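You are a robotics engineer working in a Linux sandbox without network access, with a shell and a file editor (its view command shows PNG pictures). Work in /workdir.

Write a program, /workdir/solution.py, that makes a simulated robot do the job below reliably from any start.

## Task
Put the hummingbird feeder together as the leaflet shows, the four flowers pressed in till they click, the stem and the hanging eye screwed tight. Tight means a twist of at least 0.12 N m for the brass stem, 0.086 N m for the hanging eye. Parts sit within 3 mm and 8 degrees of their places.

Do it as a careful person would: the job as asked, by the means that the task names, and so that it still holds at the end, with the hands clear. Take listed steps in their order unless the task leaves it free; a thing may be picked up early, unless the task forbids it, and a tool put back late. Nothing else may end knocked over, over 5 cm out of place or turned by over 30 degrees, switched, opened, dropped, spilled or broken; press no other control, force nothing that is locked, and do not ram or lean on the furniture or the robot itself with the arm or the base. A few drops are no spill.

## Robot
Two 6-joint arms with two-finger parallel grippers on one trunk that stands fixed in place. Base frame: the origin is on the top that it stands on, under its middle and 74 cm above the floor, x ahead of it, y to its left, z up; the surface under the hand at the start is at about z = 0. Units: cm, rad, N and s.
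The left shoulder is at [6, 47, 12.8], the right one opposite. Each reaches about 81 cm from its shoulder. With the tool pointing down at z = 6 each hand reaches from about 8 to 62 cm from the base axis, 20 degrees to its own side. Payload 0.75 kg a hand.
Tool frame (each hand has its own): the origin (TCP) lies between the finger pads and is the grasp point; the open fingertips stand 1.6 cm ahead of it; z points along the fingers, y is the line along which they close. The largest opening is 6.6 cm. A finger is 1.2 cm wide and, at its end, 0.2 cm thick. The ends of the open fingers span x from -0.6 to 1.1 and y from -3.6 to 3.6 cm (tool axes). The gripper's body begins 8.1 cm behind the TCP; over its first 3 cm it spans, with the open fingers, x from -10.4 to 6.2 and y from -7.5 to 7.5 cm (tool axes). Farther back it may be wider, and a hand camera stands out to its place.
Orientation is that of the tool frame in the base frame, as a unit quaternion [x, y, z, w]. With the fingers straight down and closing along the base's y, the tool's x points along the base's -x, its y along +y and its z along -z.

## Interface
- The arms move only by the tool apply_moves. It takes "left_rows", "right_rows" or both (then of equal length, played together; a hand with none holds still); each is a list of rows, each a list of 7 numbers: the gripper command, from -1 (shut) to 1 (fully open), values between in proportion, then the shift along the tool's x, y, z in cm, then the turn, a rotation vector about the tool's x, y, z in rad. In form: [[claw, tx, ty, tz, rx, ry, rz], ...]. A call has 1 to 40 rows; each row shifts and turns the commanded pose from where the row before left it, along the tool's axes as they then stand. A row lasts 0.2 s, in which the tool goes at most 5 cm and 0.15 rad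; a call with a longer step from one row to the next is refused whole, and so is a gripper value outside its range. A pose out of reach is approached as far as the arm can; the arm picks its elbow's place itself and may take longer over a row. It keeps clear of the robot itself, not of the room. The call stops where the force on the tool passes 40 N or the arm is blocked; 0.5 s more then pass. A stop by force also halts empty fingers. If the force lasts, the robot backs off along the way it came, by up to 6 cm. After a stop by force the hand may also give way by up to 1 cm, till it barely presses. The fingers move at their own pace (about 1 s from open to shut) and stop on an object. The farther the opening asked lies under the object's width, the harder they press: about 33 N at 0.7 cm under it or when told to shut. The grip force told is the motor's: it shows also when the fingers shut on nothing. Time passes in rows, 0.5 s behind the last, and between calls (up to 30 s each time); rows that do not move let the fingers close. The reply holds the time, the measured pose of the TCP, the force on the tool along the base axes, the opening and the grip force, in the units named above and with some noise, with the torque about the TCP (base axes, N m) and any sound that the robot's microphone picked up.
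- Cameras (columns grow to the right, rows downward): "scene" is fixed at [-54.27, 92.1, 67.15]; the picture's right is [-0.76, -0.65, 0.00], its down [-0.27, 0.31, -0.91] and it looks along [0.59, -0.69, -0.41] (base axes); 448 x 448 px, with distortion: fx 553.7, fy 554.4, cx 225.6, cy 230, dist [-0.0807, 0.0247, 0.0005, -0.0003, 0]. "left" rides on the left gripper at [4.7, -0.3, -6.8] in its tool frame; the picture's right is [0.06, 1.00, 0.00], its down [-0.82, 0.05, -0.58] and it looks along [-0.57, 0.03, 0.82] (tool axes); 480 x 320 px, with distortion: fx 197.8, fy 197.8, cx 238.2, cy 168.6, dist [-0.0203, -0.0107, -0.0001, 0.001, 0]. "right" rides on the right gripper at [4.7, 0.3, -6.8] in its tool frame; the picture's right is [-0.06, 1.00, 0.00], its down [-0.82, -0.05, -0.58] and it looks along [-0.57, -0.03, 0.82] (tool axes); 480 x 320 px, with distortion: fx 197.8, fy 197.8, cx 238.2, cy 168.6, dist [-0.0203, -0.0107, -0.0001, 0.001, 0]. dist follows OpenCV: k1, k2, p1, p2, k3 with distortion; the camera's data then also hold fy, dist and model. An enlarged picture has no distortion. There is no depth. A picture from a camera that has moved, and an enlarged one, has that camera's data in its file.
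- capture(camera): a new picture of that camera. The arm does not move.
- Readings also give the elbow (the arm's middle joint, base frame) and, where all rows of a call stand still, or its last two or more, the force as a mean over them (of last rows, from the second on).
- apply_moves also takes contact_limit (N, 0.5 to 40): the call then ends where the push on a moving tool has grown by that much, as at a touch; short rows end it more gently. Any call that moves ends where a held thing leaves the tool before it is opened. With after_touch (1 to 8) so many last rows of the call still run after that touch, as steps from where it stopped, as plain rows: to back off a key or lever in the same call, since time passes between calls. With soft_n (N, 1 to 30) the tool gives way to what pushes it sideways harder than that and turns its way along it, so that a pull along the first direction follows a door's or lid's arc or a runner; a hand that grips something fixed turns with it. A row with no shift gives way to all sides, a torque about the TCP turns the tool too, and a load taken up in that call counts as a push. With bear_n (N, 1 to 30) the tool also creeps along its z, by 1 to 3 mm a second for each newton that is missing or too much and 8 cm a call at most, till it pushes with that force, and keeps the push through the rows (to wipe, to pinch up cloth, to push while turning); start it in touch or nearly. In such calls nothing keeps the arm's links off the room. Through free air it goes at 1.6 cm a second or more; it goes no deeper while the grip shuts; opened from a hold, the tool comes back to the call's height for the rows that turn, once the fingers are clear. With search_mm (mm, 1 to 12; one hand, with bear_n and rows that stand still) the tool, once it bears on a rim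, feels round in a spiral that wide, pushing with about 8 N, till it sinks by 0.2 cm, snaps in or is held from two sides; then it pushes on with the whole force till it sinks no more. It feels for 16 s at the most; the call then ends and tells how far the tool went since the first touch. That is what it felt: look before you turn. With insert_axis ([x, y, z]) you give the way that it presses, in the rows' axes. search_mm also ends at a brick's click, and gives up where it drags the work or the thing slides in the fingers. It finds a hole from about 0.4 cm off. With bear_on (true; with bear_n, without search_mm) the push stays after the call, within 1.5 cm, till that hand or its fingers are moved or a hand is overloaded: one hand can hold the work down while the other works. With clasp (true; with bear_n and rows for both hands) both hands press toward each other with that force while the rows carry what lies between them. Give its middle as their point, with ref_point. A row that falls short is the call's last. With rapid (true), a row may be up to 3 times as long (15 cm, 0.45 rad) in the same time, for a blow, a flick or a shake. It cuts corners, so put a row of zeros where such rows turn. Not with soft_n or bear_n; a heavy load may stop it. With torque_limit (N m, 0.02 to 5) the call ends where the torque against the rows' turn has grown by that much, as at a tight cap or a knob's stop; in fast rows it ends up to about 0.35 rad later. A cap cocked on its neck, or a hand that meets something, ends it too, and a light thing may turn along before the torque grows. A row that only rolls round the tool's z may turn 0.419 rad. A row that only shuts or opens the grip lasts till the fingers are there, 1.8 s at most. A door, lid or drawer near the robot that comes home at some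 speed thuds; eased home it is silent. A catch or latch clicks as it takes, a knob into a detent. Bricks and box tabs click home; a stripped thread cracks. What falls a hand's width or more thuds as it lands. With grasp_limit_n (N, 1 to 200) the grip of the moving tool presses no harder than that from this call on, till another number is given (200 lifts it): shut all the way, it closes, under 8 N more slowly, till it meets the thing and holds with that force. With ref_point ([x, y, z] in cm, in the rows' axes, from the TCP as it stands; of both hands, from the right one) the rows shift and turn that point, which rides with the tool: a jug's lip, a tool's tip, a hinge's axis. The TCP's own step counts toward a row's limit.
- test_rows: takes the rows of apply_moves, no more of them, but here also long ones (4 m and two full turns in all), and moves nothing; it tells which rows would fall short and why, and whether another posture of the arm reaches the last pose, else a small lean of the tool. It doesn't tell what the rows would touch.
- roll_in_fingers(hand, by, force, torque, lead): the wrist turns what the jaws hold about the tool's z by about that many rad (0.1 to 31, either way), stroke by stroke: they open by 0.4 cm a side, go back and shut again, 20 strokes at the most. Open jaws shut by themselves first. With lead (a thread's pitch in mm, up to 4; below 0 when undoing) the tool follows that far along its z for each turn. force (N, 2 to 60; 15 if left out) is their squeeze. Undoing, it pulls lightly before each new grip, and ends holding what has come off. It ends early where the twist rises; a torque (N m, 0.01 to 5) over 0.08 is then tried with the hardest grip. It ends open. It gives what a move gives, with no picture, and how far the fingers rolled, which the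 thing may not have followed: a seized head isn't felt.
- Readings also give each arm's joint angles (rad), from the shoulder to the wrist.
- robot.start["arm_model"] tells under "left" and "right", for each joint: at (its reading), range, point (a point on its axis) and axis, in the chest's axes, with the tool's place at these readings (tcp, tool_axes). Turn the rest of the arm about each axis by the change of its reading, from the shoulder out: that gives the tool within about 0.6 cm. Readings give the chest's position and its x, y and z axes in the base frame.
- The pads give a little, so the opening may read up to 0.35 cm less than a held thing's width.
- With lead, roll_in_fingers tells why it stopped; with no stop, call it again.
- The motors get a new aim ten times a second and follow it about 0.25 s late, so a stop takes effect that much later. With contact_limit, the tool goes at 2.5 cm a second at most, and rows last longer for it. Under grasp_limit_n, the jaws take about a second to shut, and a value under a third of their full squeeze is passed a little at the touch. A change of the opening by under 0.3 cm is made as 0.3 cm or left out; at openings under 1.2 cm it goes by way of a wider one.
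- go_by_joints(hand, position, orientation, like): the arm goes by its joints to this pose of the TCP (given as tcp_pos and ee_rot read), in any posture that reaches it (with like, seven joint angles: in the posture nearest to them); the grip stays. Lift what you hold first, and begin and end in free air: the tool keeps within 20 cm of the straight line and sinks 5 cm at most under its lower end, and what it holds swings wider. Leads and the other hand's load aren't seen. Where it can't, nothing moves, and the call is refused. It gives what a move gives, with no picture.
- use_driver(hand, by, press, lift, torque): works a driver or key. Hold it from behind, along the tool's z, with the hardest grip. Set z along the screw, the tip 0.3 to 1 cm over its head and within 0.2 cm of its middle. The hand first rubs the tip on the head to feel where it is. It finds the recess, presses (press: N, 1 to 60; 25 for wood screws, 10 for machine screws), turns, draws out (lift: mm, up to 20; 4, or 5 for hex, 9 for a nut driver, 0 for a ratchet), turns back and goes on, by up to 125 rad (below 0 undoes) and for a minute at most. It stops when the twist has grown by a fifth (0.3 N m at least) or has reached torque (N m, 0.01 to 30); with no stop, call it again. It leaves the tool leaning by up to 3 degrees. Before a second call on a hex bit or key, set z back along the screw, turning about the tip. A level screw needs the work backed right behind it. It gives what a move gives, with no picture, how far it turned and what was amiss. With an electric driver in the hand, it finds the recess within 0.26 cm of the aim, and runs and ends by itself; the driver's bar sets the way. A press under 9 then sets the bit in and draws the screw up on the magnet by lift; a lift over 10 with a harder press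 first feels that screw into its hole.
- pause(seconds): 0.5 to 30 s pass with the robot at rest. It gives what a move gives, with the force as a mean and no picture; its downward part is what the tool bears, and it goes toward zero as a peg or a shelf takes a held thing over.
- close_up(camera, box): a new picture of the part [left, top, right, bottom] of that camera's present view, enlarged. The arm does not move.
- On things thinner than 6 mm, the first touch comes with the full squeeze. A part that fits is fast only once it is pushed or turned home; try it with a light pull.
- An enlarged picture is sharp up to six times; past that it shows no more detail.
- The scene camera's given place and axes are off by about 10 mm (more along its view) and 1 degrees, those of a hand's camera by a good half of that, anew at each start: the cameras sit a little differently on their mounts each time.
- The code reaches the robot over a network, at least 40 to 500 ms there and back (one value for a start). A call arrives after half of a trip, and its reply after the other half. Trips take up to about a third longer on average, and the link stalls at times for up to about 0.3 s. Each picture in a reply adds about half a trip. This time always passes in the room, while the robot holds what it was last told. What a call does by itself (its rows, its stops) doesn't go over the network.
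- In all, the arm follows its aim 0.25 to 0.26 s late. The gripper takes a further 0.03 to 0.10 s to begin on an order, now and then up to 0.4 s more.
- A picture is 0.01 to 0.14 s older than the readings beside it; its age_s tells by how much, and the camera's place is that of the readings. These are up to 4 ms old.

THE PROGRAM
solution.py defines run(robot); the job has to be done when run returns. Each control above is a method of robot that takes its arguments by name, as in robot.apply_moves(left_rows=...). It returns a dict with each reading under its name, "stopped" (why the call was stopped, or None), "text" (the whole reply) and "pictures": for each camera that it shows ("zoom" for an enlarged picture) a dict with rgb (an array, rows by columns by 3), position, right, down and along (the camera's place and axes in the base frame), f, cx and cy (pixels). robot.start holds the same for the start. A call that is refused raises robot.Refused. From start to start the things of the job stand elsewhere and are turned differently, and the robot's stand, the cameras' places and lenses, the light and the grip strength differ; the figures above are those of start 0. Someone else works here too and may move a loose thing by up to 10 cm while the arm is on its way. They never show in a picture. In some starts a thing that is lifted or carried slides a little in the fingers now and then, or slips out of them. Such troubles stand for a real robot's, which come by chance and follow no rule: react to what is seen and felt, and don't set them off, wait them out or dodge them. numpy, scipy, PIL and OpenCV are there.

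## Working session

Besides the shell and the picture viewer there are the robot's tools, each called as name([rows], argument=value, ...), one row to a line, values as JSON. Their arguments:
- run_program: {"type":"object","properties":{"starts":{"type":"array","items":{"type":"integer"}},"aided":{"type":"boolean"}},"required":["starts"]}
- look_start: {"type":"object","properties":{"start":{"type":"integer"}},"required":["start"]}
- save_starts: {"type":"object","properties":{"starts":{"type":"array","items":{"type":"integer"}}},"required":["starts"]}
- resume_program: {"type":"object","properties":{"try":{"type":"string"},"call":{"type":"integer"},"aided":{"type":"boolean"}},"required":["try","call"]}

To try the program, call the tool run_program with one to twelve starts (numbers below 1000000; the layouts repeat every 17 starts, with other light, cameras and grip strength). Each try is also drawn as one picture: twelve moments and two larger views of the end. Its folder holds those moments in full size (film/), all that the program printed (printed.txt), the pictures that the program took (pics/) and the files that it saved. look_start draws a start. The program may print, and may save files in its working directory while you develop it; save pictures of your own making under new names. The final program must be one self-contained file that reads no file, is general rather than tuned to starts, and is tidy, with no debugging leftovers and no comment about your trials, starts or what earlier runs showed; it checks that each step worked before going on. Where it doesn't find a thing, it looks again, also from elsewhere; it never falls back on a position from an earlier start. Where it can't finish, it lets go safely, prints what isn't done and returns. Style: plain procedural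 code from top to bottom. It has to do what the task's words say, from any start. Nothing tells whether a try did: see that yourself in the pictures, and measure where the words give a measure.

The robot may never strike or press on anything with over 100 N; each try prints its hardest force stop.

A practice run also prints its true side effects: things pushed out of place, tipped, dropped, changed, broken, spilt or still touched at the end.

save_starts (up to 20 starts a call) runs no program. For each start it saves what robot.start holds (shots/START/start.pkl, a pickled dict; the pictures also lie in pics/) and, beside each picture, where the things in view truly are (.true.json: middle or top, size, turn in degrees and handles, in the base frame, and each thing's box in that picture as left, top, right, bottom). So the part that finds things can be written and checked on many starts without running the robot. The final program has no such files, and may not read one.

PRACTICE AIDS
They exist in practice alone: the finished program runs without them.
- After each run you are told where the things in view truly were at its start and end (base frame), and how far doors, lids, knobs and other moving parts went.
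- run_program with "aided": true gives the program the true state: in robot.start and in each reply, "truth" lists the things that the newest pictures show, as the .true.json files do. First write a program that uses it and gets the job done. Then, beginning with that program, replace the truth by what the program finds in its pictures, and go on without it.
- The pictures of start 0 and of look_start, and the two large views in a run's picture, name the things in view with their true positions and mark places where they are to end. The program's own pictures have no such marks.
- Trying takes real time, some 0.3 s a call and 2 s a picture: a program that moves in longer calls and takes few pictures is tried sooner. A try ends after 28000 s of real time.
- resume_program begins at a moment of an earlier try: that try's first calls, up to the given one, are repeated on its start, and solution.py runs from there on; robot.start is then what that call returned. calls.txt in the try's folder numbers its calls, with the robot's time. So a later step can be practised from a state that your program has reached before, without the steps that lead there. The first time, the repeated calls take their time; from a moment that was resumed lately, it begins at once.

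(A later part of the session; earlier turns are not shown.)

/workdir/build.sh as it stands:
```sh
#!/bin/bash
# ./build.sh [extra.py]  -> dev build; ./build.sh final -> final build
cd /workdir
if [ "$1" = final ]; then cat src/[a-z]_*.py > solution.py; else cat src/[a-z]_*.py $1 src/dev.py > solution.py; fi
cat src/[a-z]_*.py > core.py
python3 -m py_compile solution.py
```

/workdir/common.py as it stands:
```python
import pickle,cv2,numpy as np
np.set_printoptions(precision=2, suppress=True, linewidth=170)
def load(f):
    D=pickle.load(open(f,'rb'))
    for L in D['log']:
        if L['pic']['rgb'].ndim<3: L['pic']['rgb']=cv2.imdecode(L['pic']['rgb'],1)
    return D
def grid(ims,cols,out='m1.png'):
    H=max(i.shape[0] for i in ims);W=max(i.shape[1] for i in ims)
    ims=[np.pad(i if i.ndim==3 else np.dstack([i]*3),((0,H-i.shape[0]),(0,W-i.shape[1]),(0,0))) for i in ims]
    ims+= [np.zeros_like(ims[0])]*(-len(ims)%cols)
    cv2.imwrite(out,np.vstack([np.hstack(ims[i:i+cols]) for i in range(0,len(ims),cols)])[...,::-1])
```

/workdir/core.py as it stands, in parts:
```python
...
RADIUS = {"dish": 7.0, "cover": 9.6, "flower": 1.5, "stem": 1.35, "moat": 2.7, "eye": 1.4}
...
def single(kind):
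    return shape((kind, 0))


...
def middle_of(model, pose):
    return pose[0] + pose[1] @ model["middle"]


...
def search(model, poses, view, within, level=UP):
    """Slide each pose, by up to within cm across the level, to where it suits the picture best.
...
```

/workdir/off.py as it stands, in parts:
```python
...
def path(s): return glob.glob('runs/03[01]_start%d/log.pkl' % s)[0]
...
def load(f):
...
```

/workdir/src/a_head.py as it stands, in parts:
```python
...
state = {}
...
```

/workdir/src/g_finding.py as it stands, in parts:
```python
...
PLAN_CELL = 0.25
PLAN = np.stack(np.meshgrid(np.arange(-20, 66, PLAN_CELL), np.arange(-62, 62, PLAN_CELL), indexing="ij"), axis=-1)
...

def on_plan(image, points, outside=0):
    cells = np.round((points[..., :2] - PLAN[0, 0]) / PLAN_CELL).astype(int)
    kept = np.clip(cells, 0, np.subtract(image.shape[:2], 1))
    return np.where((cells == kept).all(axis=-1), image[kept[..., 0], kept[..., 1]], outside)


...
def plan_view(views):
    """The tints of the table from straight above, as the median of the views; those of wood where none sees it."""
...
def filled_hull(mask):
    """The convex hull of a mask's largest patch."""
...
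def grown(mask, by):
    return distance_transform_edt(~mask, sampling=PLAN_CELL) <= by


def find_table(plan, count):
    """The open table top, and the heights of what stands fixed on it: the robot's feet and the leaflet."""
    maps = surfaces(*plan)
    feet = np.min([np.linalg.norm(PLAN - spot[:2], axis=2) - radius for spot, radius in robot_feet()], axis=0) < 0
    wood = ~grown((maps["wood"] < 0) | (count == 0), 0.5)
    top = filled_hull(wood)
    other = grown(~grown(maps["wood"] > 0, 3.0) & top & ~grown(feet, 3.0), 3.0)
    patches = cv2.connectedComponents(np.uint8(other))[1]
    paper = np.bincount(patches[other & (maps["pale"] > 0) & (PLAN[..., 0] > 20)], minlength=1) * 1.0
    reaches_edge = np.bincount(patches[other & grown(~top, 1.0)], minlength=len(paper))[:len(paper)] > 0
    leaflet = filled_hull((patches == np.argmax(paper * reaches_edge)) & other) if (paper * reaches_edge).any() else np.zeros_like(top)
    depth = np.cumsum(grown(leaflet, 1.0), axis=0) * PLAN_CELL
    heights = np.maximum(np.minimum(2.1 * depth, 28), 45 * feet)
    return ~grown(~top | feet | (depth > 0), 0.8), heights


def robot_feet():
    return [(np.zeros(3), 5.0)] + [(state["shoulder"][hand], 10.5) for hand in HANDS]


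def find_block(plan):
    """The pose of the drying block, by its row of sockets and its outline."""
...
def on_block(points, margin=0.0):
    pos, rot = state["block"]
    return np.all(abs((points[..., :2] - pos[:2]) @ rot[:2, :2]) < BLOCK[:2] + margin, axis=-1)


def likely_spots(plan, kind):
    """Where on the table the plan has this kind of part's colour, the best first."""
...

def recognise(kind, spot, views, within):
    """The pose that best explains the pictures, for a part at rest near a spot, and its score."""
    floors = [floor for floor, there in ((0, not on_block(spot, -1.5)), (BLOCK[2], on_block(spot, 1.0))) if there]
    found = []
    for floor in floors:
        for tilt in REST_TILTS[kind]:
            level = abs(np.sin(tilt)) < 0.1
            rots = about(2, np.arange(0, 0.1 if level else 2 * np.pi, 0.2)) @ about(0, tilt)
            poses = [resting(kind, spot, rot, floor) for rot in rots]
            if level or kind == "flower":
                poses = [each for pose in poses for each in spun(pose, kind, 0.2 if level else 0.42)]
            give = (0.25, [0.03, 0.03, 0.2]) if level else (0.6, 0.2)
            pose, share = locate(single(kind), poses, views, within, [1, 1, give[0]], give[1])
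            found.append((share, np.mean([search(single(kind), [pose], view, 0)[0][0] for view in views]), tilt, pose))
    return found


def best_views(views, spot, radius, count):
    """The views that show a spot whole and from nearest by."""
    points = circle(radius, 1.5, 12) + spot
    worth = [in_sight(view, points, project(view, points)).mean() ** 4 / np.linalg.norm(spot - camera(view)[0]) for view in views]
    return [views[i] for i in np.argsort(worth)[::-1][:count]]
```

View /workdir/m1.png

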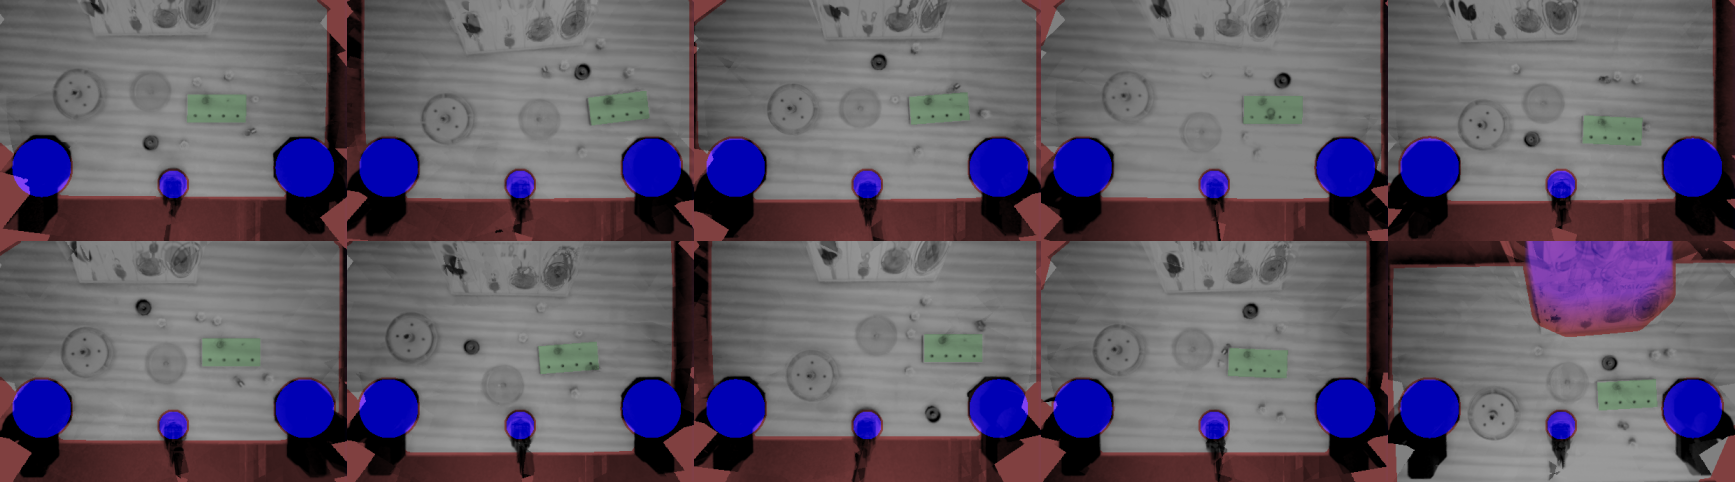

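```bash
cd /workdir && python3 - <<'E'
p='/workdir/src/g_finding.py'; s=open(p).read()
a=s.index('    wood = ~grown((maps'); b=s.index('def robot_feet')
s=s[:a]+'''    top = filled_hull(~grown((maps["wood"] < 0) | (count == 0), 0.5))
    rim = grown(~top | (PLAN[..., 0] > PLAN[-2, 0, 0]), 1.5)
    paper = grown(~grown((maps["pale"] < 0) | (plan[2] < -0.6), 0.3), 0.8) & top & (PLAN[..., 0] > 20)
    patches = cv2.connectedComponents(np.uint8(paper))[1]
    leaflet = filled_hull(np.isin(patches, patches[paper & rim]))
    depth = np.cumsum(grown(leaflet, 0.5), axis=0) * PLAN_CELL
    return ~grown(~top | feet | (depth > 0), 0.5), np.maximum(np.minimum(2.1 * depth, 28), 45 * feet)


'''+s[b:]
s=s.replace('''            found.append((share, np.mean([search(single(kind), [pose], view, 0)[0][0] for view in views]), tilt, pose))
    return found
''','''            found.append((share + np.mean([search(single(kind), [pose], view, 0)[0][0] for view in views]), pose))
            if found[-1][0] > CERTAIN and level:
                return found[-1]
    return max(found, key=lambda each: each[0])
''').replace("def recognise(kind, spot, views, within):\n    \"\"\"The pose that best explains the pictures, for a part at rest near a spot, and its score.\"\"\"","def recognise(kind, spot, views, within):\n    \"\"\"Score and pose of the way of lying near a spot that explains the pictures best.\"\"\"")
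s=s.replace('''

def on_plan(''','''LIKELY, CERTAIN = 0.8, 1.2  # scores of recognise
NEEDED = {"cover": 1, "dish": 1, "moat": 1, "stem": 1, "flower": 4, "eye": 1}


def on_plan(''',1)
s+='''

def centre(part):
    return middle_of(single(part["kind"]), part["pose"])


def unclaimed(spot, parts):
    """Whether none of these parts stands on a spot."""
    return all(np.linalg.norm((centre(part) - spot)[:2]) > min(RADIUS[part["kind"]], 3) + 0.6 for part in parts)


def spot_parts(kind, views, plan, others):
    """The parts of a kind that the views show, apart from the others, the surest first."""
    found = []
    for spot in [spot for spot in likely_spots(plan, kind) if unclaimed(spot, others)][:7]:
        score, pose = recognise(kind, spot, best_views(views, spot, RADIUS[kind] + 1, 4), 1.5 + 0.1 * RADIUS[kind])
        found.append({"kind": kind, "pose": pose, "score": score})
        if sum(part["score"] > 1.0 for part in found) >= NEEDED[kind]:
            break
    found.sort(key=lambda part: -part["score"])
    return [part for i, part in enumerate(found) if part["score"] > LIKELY - 0.2 and unclaimed(centre(part), found[:i])]


def take_stock(views):
    """Note the table, the block and all parts."""
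    plan, count = plan_view(views)
    state["table"], state["fixtures"] = find_table(plan, count)
    state["block"], state["parts"] = find_block(plan), []
    for kind, needed in NEEDED.items():
        state["parts"] += spot_parts(kind, views, plan, state["parts"])[:needed]
'''
open(p,'w').write(s)
E
cat > v5.py <<'E'
from off import *
from common import grid
import time
cal=pickle.load(open('cal.pkl','rb')); ims=[]; out={}
for s in map(int,sys.argv[1:]) if len(sys.argv)>1 else range(17):
    D,V,T=load(path(s)); C.state.update(cal[s]); t0=time.time()
    C.take_stock(V); w=[]
    for p in C.state['parts']:
        t=min([t for t in T if p['kind'] in t['name']],key=lambda t:np.linalg.norm(t['centre']-C.centre(p)))
        w.append('%s%d:%.0f(%.2f)e%.1f'%(p['kind'][0],t['tilt'],np.degrees(np.arccos(p['pose'][1][2,2])),p['score'],np.linalg.norm(C.centre(p)-t['centre'])))
    print(s,'%.0fs'%(time.time()-t0),len(w),' '.join(w))
    plan=C.plan_view(V)[0]
    im=np.dstack([np.clip(128+plan[2]*100,0,255)]*3); im[~C.state['table']]*=[1,.5,.5]; im[...,2]+=C.state['fixtures']*4; im[C.on_block(C.PLAN)]*=[.8,1,.8]
    ims.append(cv2.resize(im[::-1,::-1].clip(0,255).astype(np.uint8),None,fx=.7,fy=.7,interpolation=cv2.INTER_AREA))
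    out[s]={k:C.state[k] for k in ('errors','wood','tips','table','fixtures','block','parts','shoulder')}
grid(ims,5)
if len(out)==17: pickle.dump(out,open('stock.pkl','wb'))
E
./build.sh; python3 v5.py
```

```text
0 12s 9 c0:1(1.49)e0.9 d0:1(1.00)e0.8 m0:180(0.93)e0.9 s0:0(1.37)e0.6 f180:179(1.44)e0.4 f0:0(1.30)e0.6 f0:1(1.29)e0.7 f0:1(1.26)e0.7 e104:95(1.31)e0.5
1 12s 9 c0:0(1.48)e0.2 d0:0(1.09)e0.2 m0:1(1.38)e0.2 s0:0(1.31)e0.3 f0:0(1.27)e0.4 f0:0(1.26)e0.3 f0:1(1.25)e0.3 f0:0(1.19)e0.2 e104:101(1.08)e0.3
2 13s 9 c0:1(1.63)e0.5 d0:1(1.07)e0.3 m0:1(1.44)e0.4 s0:0(1.32)e0.2 f0:0(1.34)e0.0 f0:0(1.30)e0.3 f180:180(1.19)e0.3 f0:45(1.15)e1.0 e104:101(1.03)e0.2
3 13s 9 c0:0(1.63)e0.4 d0:1(1.07)e0.3 m0:1(1.39)e0.2 s0:1(1.36)e0.2 f0:0(1.31)e0.1 f0:0(1.21)e0.2 f0:0(1.15)e0.3 f0:0(1.11)e0.2 e104:100(1.15)e0.1
4 14s 9 c0:0(1.66)e0.2 d0:1(1.06)e0.2 m0:1(1.39)e0.2 s0:0(1.50)e0.1 f0:1(1.34)e0.2 f0:1(1.33)e0.3 f0:0(1.22)e0.2 f0:40(1.17)e0.7 e104:92(1.24)e0.2
5 15s 9 c0:0(1.56)e0.2 d0:0(1.01)e0.1 m0:1(1.41)e0.2 s0:0(1.51)e0.4 f0:1(1.30)e0.4 f0:0(1.28)e0.3 f0:1(1.25)e0.4 f0:47(1.19)e0.7 e104:103(1.27)e0.4
6 19s 9 c0:0(1.48)e0.3 d0:1(0.96)e0.4 m0:1(1.33)e0.3 s0:1(1.41)e0.3 f0:1(1.19)e0.4 f0:0(1.15)e0.4 f0:0(1.14)e0.3 f0:0(1.02)e0.3 e105:96(1.26)e0.3
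7 11s 9 c0:0(1.66)e1.1 d0:0(1.03)e0.9 m0:180(1.11)e0.9 s0:0(1.47)e0.7 f0:0(1.42)e1.0 f0:1(1.34)e0.6 f0:1(1.33)e0.5 f53:56(1.13)e0.4 e105:100(1.24)e0.7
8 14s 9 c0:0(1.65)e0.5 d0:0(0.93)e0.5 m0:1(1.48)e0.4 s0:0(1.45)e0.5 f0:1(1.32)e0.4 f0:1(1.23)e0.5 f0:1(1.20)e0.4 f0:1(1.19)e0.5 e104:1(0.90)e2.3
9 11s 9 c0:0(1.66)e0.2 d0:2(1.02)e0.3 m0:1(1.50)e0.4 s0:0(1.41)e0.2 f0:0(1.35)e0.3 f0:0(1.34)e0.4 f0:0(1.33)e0.3 f0:0(1.28)e0.2 e104:97(1.29)e0.4
10 14s 9 c0:0(1.65)e0.3 d0:1(1.04)e0.3 m0:0(1.50)e0.4 s0:0(1.41)e0.3 f0:0(1.30)e0.3 f0:1(1.22)e0.3 f0:0(1.21)e0.3 f0:0(1.15)e0.3 e104:107(1.25)e0.2
11 12s 9 c0:0(1.61)e0.3 d0:0(1.07)e0.3 m0:1(1.30)e0.3 s0:0(1.59)e0.4 f180:179(1.44)e0.5 f0:0(1.35)e0.5 f0:0(1.30)e0.4 f0:0(1.29)e0.4 e105:102(1.29)e0.5
12 14s 9 c0:0(1.64)e0.4 d0:2(0.97)e0.3 m0:1(1.56)e0.5 s0:0(1.55)e0.3 f0:0(1.33)e0.4 f0:1(1.33)e0.4 f0:0(1.29)e0.5 f0:1(1.25)e0.4 e104:96(1.24)e0.6
13 17s 9 c0:1(1.61)e0.9 d0:0(1.03)e0.9 m0:1(1.37)e0.8 s0:1(1.32)e0.9 f0:0(1.31)e0.9 f0:0(1.25)e1.0 f0:0(1.18)e0.9 f0:0(1.13)e1.0 e104:103(1.20)e1.0
14 17s 9 c0:0(1.61)e0.2 d0:1(0.99)e0.3 m0:1(1.42)e0.2 s0:0(1.36)e0.3 f0:0(1.31)e0.3 f0:1(1.30)e0.3 f0:0(1.22)e0.3 f84:81(1.08)e0.2 e87:1(0.98)e1.4
15 14s 9 c0:0(1.68)e0.2 d0:1(1.02)e0.3 m0:1(1.50)e0.3 s0:1(1.46)e0.3 f0:0(1.36)e0.3 f0:0(1.30)e0.3 f0:0(1.22)e0.4 f0:49(1.12)e0.4 e105:99(1.29)e0.3
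16 22s 9 c0:0(1.70)e0.3 d0:0(1.01)e0.3 m0:179(1.24)e0.5 s0:0(1.44)e0.2 f0:1(1.30)e0.3 f0:0(1.28)e0.4 f0:0(1.26)e0.3 f0:0(1.12)e0.2 e104:78(1.11)e0.1
```

View /workdir/m1.png

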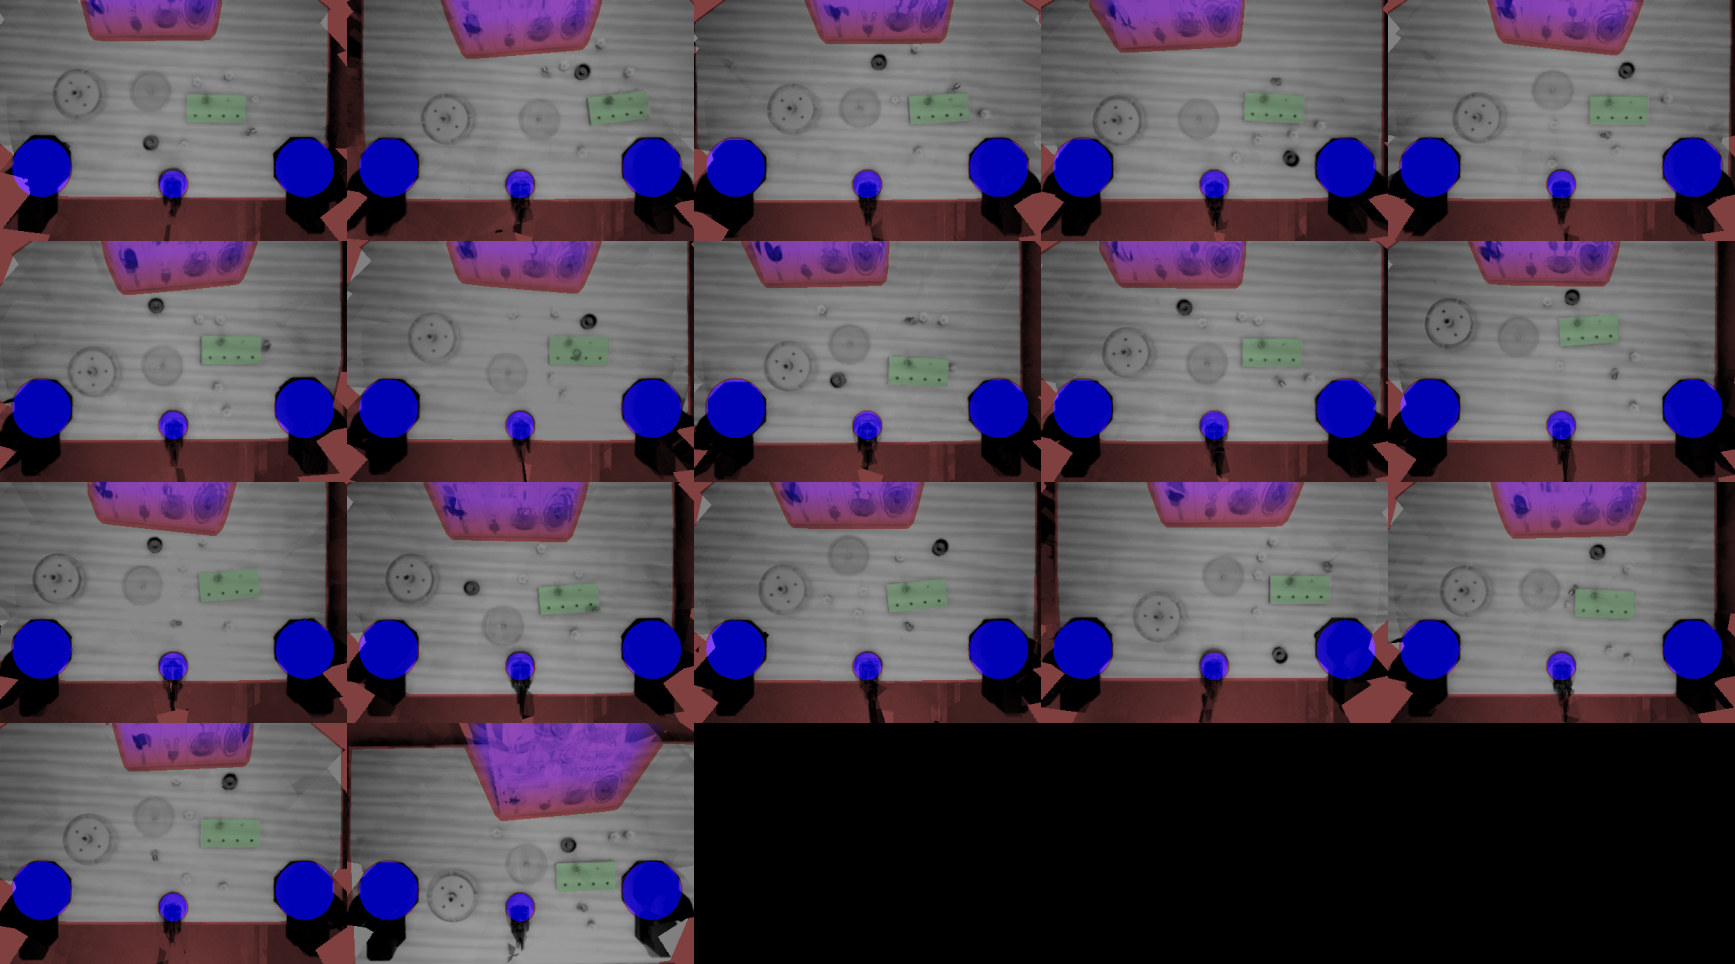

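```bash
cd /workdir && ls -t x*.py | head -6 && cat x17.py && echo ------- && cat x16.py | head -70
```

```text
x17.py
xlib.py
x16.py
x15.py
x14.py
x13.py
def run(robot):
    xbegin(robot, 8); state['claw'] = {'left': 0.0, 'right': 0.0}
    h = 'right'; l = 'left'; TIP = np.array([0.3, 0, 1.5])
    roll(h, -0.03, PAD); set_claw(h, 4.0); print(tr('eye', 'stem', 'cover')); rise(h, 19.5); resync(h)
    for i in range(7): bear(l, 22)
    x, y = dev_truth('eye')[0]['centre'][:2]; yaw = np.radians(dev_truth('eye')[0]['yaw'] - 22.5)
    yaw = min([yaw + k * np.pi for k in range(-2, 3)], key=lambda y: abs(y - 2.4))
    g = TP([x - 0.1, y, 15.75], yaw, 0, TIP); fly(h, raised(h, g, 2.5)); land(h, g, TIP, 1.5, 'again', step=0.4)
    set_claw(h, 0); say(h, 'shut'); bear(h, 8); say(h, 'bear')
    for i in range(26):
        roll(h, 0.09, PAD, 0.05, rest=2); m = state['reading'][h + '_moment'][2]
        if i % 3 == 0: tr()
        print(joints(h)[5], round(q5lag(h), 3), m, opening(h), [[t['yaw'] for t in dev_truth(n)] for n in ('eye', 'stem', 'dish', 'cover')] * (i % 3 == 0), state['heard'], 'push %.1f %.1f' % (push(h), push(l))); state['heard'] = []
    set_claw(h, 4); roll(h, -2.0, PAD); say(h, 'back')
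-------
def run(robot):
    xbegin(robot, 8)
    unmark({'left': ([37.056, 35.739, 23.736], [0.052, 3.1092, -0.0239]), 'right': ([12.544, 4.402, 17.723], [-3.1083, 0.1547, 0.012])}, {'left': 6.6, 'right': 0.0})
    h = 'right'; l = 'left'; TIP = np.array([0.3, 0, 1.5])
    set_claw(h, 4.0); print(tr('eye', 'stem', 'cover'))
    x, y = dev_truth('stem')[0]['centre'][:2]; cy = np.radians(dev_truth('cover')[0]['yaw'])
    a = max(cy + np.pi / 4 + np.arange(4) * np.pi / 2, key=lambda a: np.cos(a - 1.2))
    spot = np.array([x + 5.6 * np.cos(a), y + 5.6 * np.sin(a), 3.15]); LOW2 = np.array([-0.25, 0, 1.55])
    g = TP(spot, 1.1, -0.66, LOW2); print(a, joints_for(l, *g))
    set_claw(l, 0); fly(l, shifted(g, [4, 8, 8])); go(l, shifted(g, [0, 0, 3])); land(l, g, LOW2, 1.2, 'hold', limit=15, step=0.25, below=2); print(tr('stem', 'cover'))
    yaw = yaw_of(h)
    for i in range(16):
        x, y = dev_truth('stem')[0]['centre'][:2]; z = dev_truth('eye')[0]['foot_top_z'][0]
        g = TP([x - 0.1, y, z + 0.35], yaw, 0, TIP); land(h, g, TIP, 0.6, 'again', step=0.3)
        set_claw(h, 0)
        stop = roll(h, np.pi, 0.14, PAD, torque_limit=0.1); say(h, 'stroke'); print('     ', tr('eye', 'stem', 'moat'), 'left %.1f' % push(l))
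        if stop: break
        set_claw(h, 4.0); roll(h, -np.pi, 0.4); tr()
    mark('seated')
    for i in range(30):
        roll(h, 0.035, 0.1, PAD); tr(); print(joints(h)[5], round(q5lag(h), 3), state['reading'][h + '_moment'][2], opening(h), [dev_truth(n)[0]['yaw'] for n in ('eye', 'stem', 'dish', 'cover')], state['heard'])
```

```bash
cd /workdir && for r in 020 021 022 026 027 028 029; do echo "=== $r"; sed -n '/^# ---- experiment helpers/,/^# =====.*DEV ONLY/p' runs/${r}_start8/solution.py | sed -n '/^def run/,$p' | head -48 | cut -c1-210; done 2>/dev/null | head -150
```

```text
=== 020
def run(robot):
    xbegin(robot, 8)
    unmark({'left': ([37.262, 35.665, 23.053], [0.0523, 3.1288, -0.0136]), 'right': ([16.109, 1.857, 10.262], [3.0132, 0.8832, -0.0332])}, {'left': 5.5, 'right': 0.0})
    h = 'right'; say(h, 'start'); print(tr('stem', 'dish'))
    for i in range(16):
        roll(h, 0.015 if i < 8 else 0.08, 0.1, PAD)
        print(joints(h)[5], ((aimed_joints(h) - joints(h)) * 1000).round()[5], mz(h), '%.1f %.2f' % (push(h), tool_pose(h)[0][2]), tr('stem', 'dish'))
    h = 'left'; say(h, 'start')
    for i in range(3):
        roll(h, 2.3, 0.14, PAD); roll(h, -2.3, 0.4); roll(h, -0.2); roll(h, 0.2); print(joints(h), aimed_joints(h)); say(h, 'rolled')


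# ================================================================ DEV ONLY
=== 021
def run(robot):
    xbegin(robot, 8)
    unmark({'left': ([37.262, 35.665, 23.053], [0.0523, 3.1288, -0.0136]), 'right': ([16.109, 1.857, 10.262], [3.0132, 0.8832, -0.0332])}, {'left': 5.5, 'right': 0.0})
    h = 'right'; say(h, 'start'); print(tr('stem', 'dish'))
    set_claw(h, 3.0); rise(h, 19.5); fly(h, PP(17, 1, 19.5, 1.35)); say(h, 'up')
    p, R = state['aim'][h]
    state['reading'] = robot.go_by_joints(hand=h, position=p.tolist(), orientation=Rotation.from_matrix(R).as_quat().tolist()); say(h, 'resync', 1)
    for z in (14.0, 12.6, 10.6):
        tr('stem'); x, y = dev_truth('stem')[0]['centre'][:2]
        go(h, PP(x, y, z + 0.5, 1.35)); settle(h, PP(x, y, z, 1.35), PAD, within=0.1); say(h, 'settled')
        set_claw(h, 0); sink(h, 0, 8, 0.3); say(h, 'touch')
        for i in range(3):
            dz(h, -0.5); say(h, 'slide')
        play(h, [], rest=10); say(h, 'rest')
        dz(h, 1.0); set_claw(h, 3.0)


# ================================================================ DEV ONLY
=== 022
def run(robot):
    xbegin(robot, 8)
    unmark({'left': ([37.262, 35.665, 23.053], [0.0523, 3.1288, -0.0136]), 'right': ([16.109, 1.857, 10.262], [3.0132, 0.8832, -0.0332])}, {'left': 5.5, 'right': 0.0})
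    h = 'right'
    set_claw(h, 4.6); rise(h, 19.5); fly(h, PP(19, -8, 20, 1.35)); resync(h); print(tr('stem', 'dish', 'cover'))
    x, y = dev_truth('stem')[0]['centre'][:2]; cy = np.radians(dev_truth('cover')[0]['yaw'])
    angs = cy + np.pi / 4 + np.arange(4) * np.pi / 2
    a = max(angs, key=lambda a: np.cos(a - 1.8))
    l = 'left'; set_claw(l, 0)
    spot = np.array([x + 5.8 * np.cos(a), y + 5.8 * np.sin(a), 3.15])
    g = TP(spot + [0, 0, 0.6], -1.34, 0.85)
    fly(l, shifted(g, [0, 3, 10])); go(l, g); settle(l, g, LOW, 0.15); say(l, 'over cover')
    sink(l, 0, 15, 0.25); say(l, 'pressing'); print(tr('stem', 'dish', 'cover')); robot.capture(camera=l)
    w, T = 1.355, 0.68
    at = [x, y, 5.3]
    g = TP(at, w + 0.4, T)
    fly(h, back(g, 12)); go(h, back(g, 3)); robot.capture(camera=h); go(h, g); settle(h, g, LOW); say(h, 'at foot'); robot.capture(camera=h)
    mark('foot')
    set_claw(h, 0, grasp_limit_n=200); say(h, 'shut'); print(tr('stem', 'dish', 'cover')); robot.capture(camera=h)
    lag = aimed_joints(h) - joints(h)
    for d in np.arange(0.3, -0.45, -0.1):
        drive(h, [joints_for(h, *TP(at, w + d + e, T)) + lag for e in (0.05, 0)], rest=2); say(h, 'orbit %.1f yaw %.2f' % (d, yaw_of(h))); print('    ', mom(h), tr('stem', 'dish', 'cover'), 'left push %.1f' % p
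    robot.capture(camera=h)
    set_claw(h, 4.6); go(h, back(tool_pose(h), 12)); print(tr('stem', 'dish', 'cover'))
    mark('tightened')


# ================================================================ DEV ONLY
=== 026
def run(robot):
    xbegin(robot, 8)
    unmark({'left': ([37.056, 35.739, 23.736], [0.052, 3.1092, -0.0239]), 'right': ([42.497, -37.331, 13.436], [-2.0115, 1.4636, 0.9265])}, {'left': 6.6, 'right': 4.5})
    h = 'right'; TIP = np.array([0.3, 0, 1.5])
    g = TP([40.7, -32.6, 0.4], np.radians(31), 0, TIP)
    fly(h, shifted(g, [0, 0, 10])); resync(h); set_claw(h, 4.0); go(h, shifted(g, [0, 0, 4.5])); land(h, g, TIP, 2.5, 'pick')
    set_claw(h, 0, grasp_limit_n=200); say(h, 'shut'); zg = tool_pose(h)[0][2]; BOT = np.array([0.3, 0, zg])
    rise(h, 20); robot.close_up(camera=h, box=[140, 60, 340, 240]); print(tr('eye', 'stem'))
    x, y = dev_truth('stem')[0]['centre'][:2]; yaw = 1.38 + 1.7
    fly(h, TP([x, y - 5, 18.5], yaw, 0, BOT)); 
    g = TP([x, y, 16.2], yaw, 0, BOT); go(h, raised(h, g, 2.0)); come(h, g, BOT, 1.0, ''); print(tr('eye', 'stem')); robot.capture(camera=h)
    p, R = tool_pose(h); d = (p + R @ BOT)[:2] - dev_truth('eye')[0]['centre'][:2]; print('hand-truth', d)
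    x, y = dev_truth('stem')[0]['centre'][:2] + d
    for off in (0.3, 0.2, 0.1, 0.0):
        g = TP([x + off, y, 16.2], yaw, 0, BOT)
        land(h, g, BOT, 1.0, 'off %.1f' % off, limit=10, step=0.2, below=0.7); print(tr('eye', 'stem', 'moat'))
        if dev_truth('eye')[0]['foot_top_z'][0] < 16.05 and dev_truth('eye')[0]['tilt'] < 4: break
    mark('eye_on')
    for i in range(3):
        stop = roll(h, np.pi, 0.14, PAD, torque_limit=0.1); say(h, 'stroke'); print('     ', tr('eye', 'stem', 'moat'))
        set_claw(h, 4.0); print('     ', tr('eye')); roll(h, -np.pi, 0.4, PAD)
        x, y = dev_truth('stem')[0]['centre'][:2] + d
        g = TP([x, y, 15.9], yaw, 0, BOT); land(h, g, BOT, 0.4, 'again', step=0.3)
        set_claw(h, 0); say(h, 'shut')
    mark('eye3')


# ================================================================ DEV ONLY
=== 027
def run(robot):
    xbegin(robot, 8)
    unmark({'left': ([37.056, 35.739, 23.736], [0.052, 3.1092, -0.0239]), 'right': ([12.544, 4.402, 17.723], [-3.1083, 0.1547, 0.012])}, {'left': 6.6, 'right': 0.0})
    h = 'right'; l = 'left'; TIP = np.array([0.3, 0, 1.5])
    set_claw(h, 4.0); print(tr('eye', 'stem', 'cover'))
    x, y = dev_truth('stem')[0]['centre'][:2]; cy = np.radians(dev_truth('cover')[0]['yaw'])
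    a = max(cy + np.pi / 4 + np.arange(4) * np.pi / 2, key=lambda a: np.cos(a - 1.2))
    spot = np.array([x + 5.6 * np.cos(a), y + 5.6 * np.sin(a), 3.15]); LOW2 = np.array([-0.25, 0, 1.55])
    g = TP(spot, 1.1, -0.66, LOW2); print(a, joints_for(l, *g))
    set_claw(l, 0); fly(l, shifted(g, [4, 8, 8])); go(l, shifted(g, [0, 0, 3])); land(l, g, LOW2, 1.2, 'hold', limit=15, step=0.25, below=2); print(tr('stem', 'cover'))
    yaw = yaw_of(h)
    for i in range(16):
        x, y = dev_truth('stem')[0]['centre'][:2]; z = dev_truth('eye')[0]['foot_top_z'][0]
        g = TP([x - 0.1, y, z + 0.35], yaw, 0, TIP); land(h, g, TIP, 0.6, 'again', step=0.3)
        set_claw(h, 0)
        stop = roll(h, np.pi, 0.14, PAD, torque_limit=0.1); say(h, 'stroke'); print('     ', tr('eye', 'stem', 'moat'), 'left %.1f' % push(l))
        if stop: break
        set_claw(h, 4.0); roll(h, -np.pi, 0.4); tr()
    mark('seated')
    for i in range(30):
        roll(h, 0.035, 0.1, PAD); tr(); print(joints(h)[5], round(q5lag(h), 3), state['reading'][h + '_moment'][2], opening(h), [dev_truth(n)[0]['yaw'] for n in ('eye', 'stem', 'dish', 'cover')], state['heard']


# ================================================================ DEV ONLY
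=== 028
def run(robot):
    xbegin(robot, 8); state['claw'] = {'left': 0.0, 'right': 0.0}
    h = 'right'; l = 'left'; TIP = np.array([0.3, 0, 1.5])
    roll(h, -0.03, PAD); set_claw(h, 4.0); print(tr('eye', 'stem', 'cover')); rise(h, 19.5); resync(h)
    for i in range(4): bear(l, 22); say(l, 'left')
    x, y = dev_truth('stem')[0]['centre'][:2]; yaw = np.radians(dev_truth('eye')[0]['yaw'] - 22.5)
    yaw = min([yaw + k * np.pi for k in range(-2, 3)], key=lambda y: abs(y - 2.4))
    g = TP([x - 0.1, y, 15.75], yaw, 0, TIP); fly(h, raised(h, g, 2.5)); land(h, g, TIP, 1.5, 'again', step=0.4)
    set_claw(h, 0); say(h, 'shut'); bear(h, 8); say(h, 'bear')
    for i in range(26):
        roll(h, 0.09, PAD, 0.05, rest=2); m = state['reading'][h + '_moment'][2]
        if i % 3 == 0: tr()
        print(joints(h)[5], round(q5lag(h), 3), m, opening(h), [dev_truth(n)[0]['yaw'] for n in ('eye', 'stem', 'dish', 'cover')] * (i % 3 == 0), state['heard'], 'push %.1f %.1f' % (push(h), push(l))); state['h
    set_claw(h, 4); roll(h, -2.0, PAD); say(h, 'back')


# ================================================================ DEV ONLY
=== 029
def run(robot):
    xbegin(robot, 8); state['claw'] = {'left': 0.0, 'right': 0.0}
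    h = 'right'; l = 'left'; TIP = np.array([0.3, 0, 1.5])
    roll(h, -0.03, PAD); set_claw(h, 4.0); print(tr('eye', 'stem', 'cover')); rise(h, 19.5); resync(h)
    for i in range(7): bear(l, 22)
    x, y = dev_truth('eye')[0]['centre'][:2]; yaw = np.radians(dev_truth('eye')[0]['yaw'] - 22.5)
    yaw = min([yaw + k * np.pi for k in range(-2, 3)], key=lambda y: abs(y - 2.4))
    g = TP([x - 0.1, y, 15.75], yaw, 0, TIP); fly(h, raised(h, g, 2.5)); land(h, g, TIP, 1.5, 'again', step=0.4)
    set_claw(h, 0); say(h, 'shut'); bear(h, 8); say(h, 'bear')
    for i in range(26):
        roll(h, 0.09, PAD, 0.05, rest=2); m = state['reading'][h + '_moment'][2]
        if i % 3 == 0: tr()
        print(joints(h)[5], round(q5lag(h), 3), m, opening(h), [[t['yaw'] for t in dev_truth(n)] for n in ('eye', 'stem', 'dish', 'cover')] * (i % 3 == 0), state['heard'], 'push %.1f %.1f' % (push(h), push(l)))
    set_claw(h, 4); roll(h, -2.0, PAD); say(h, 'back')
```

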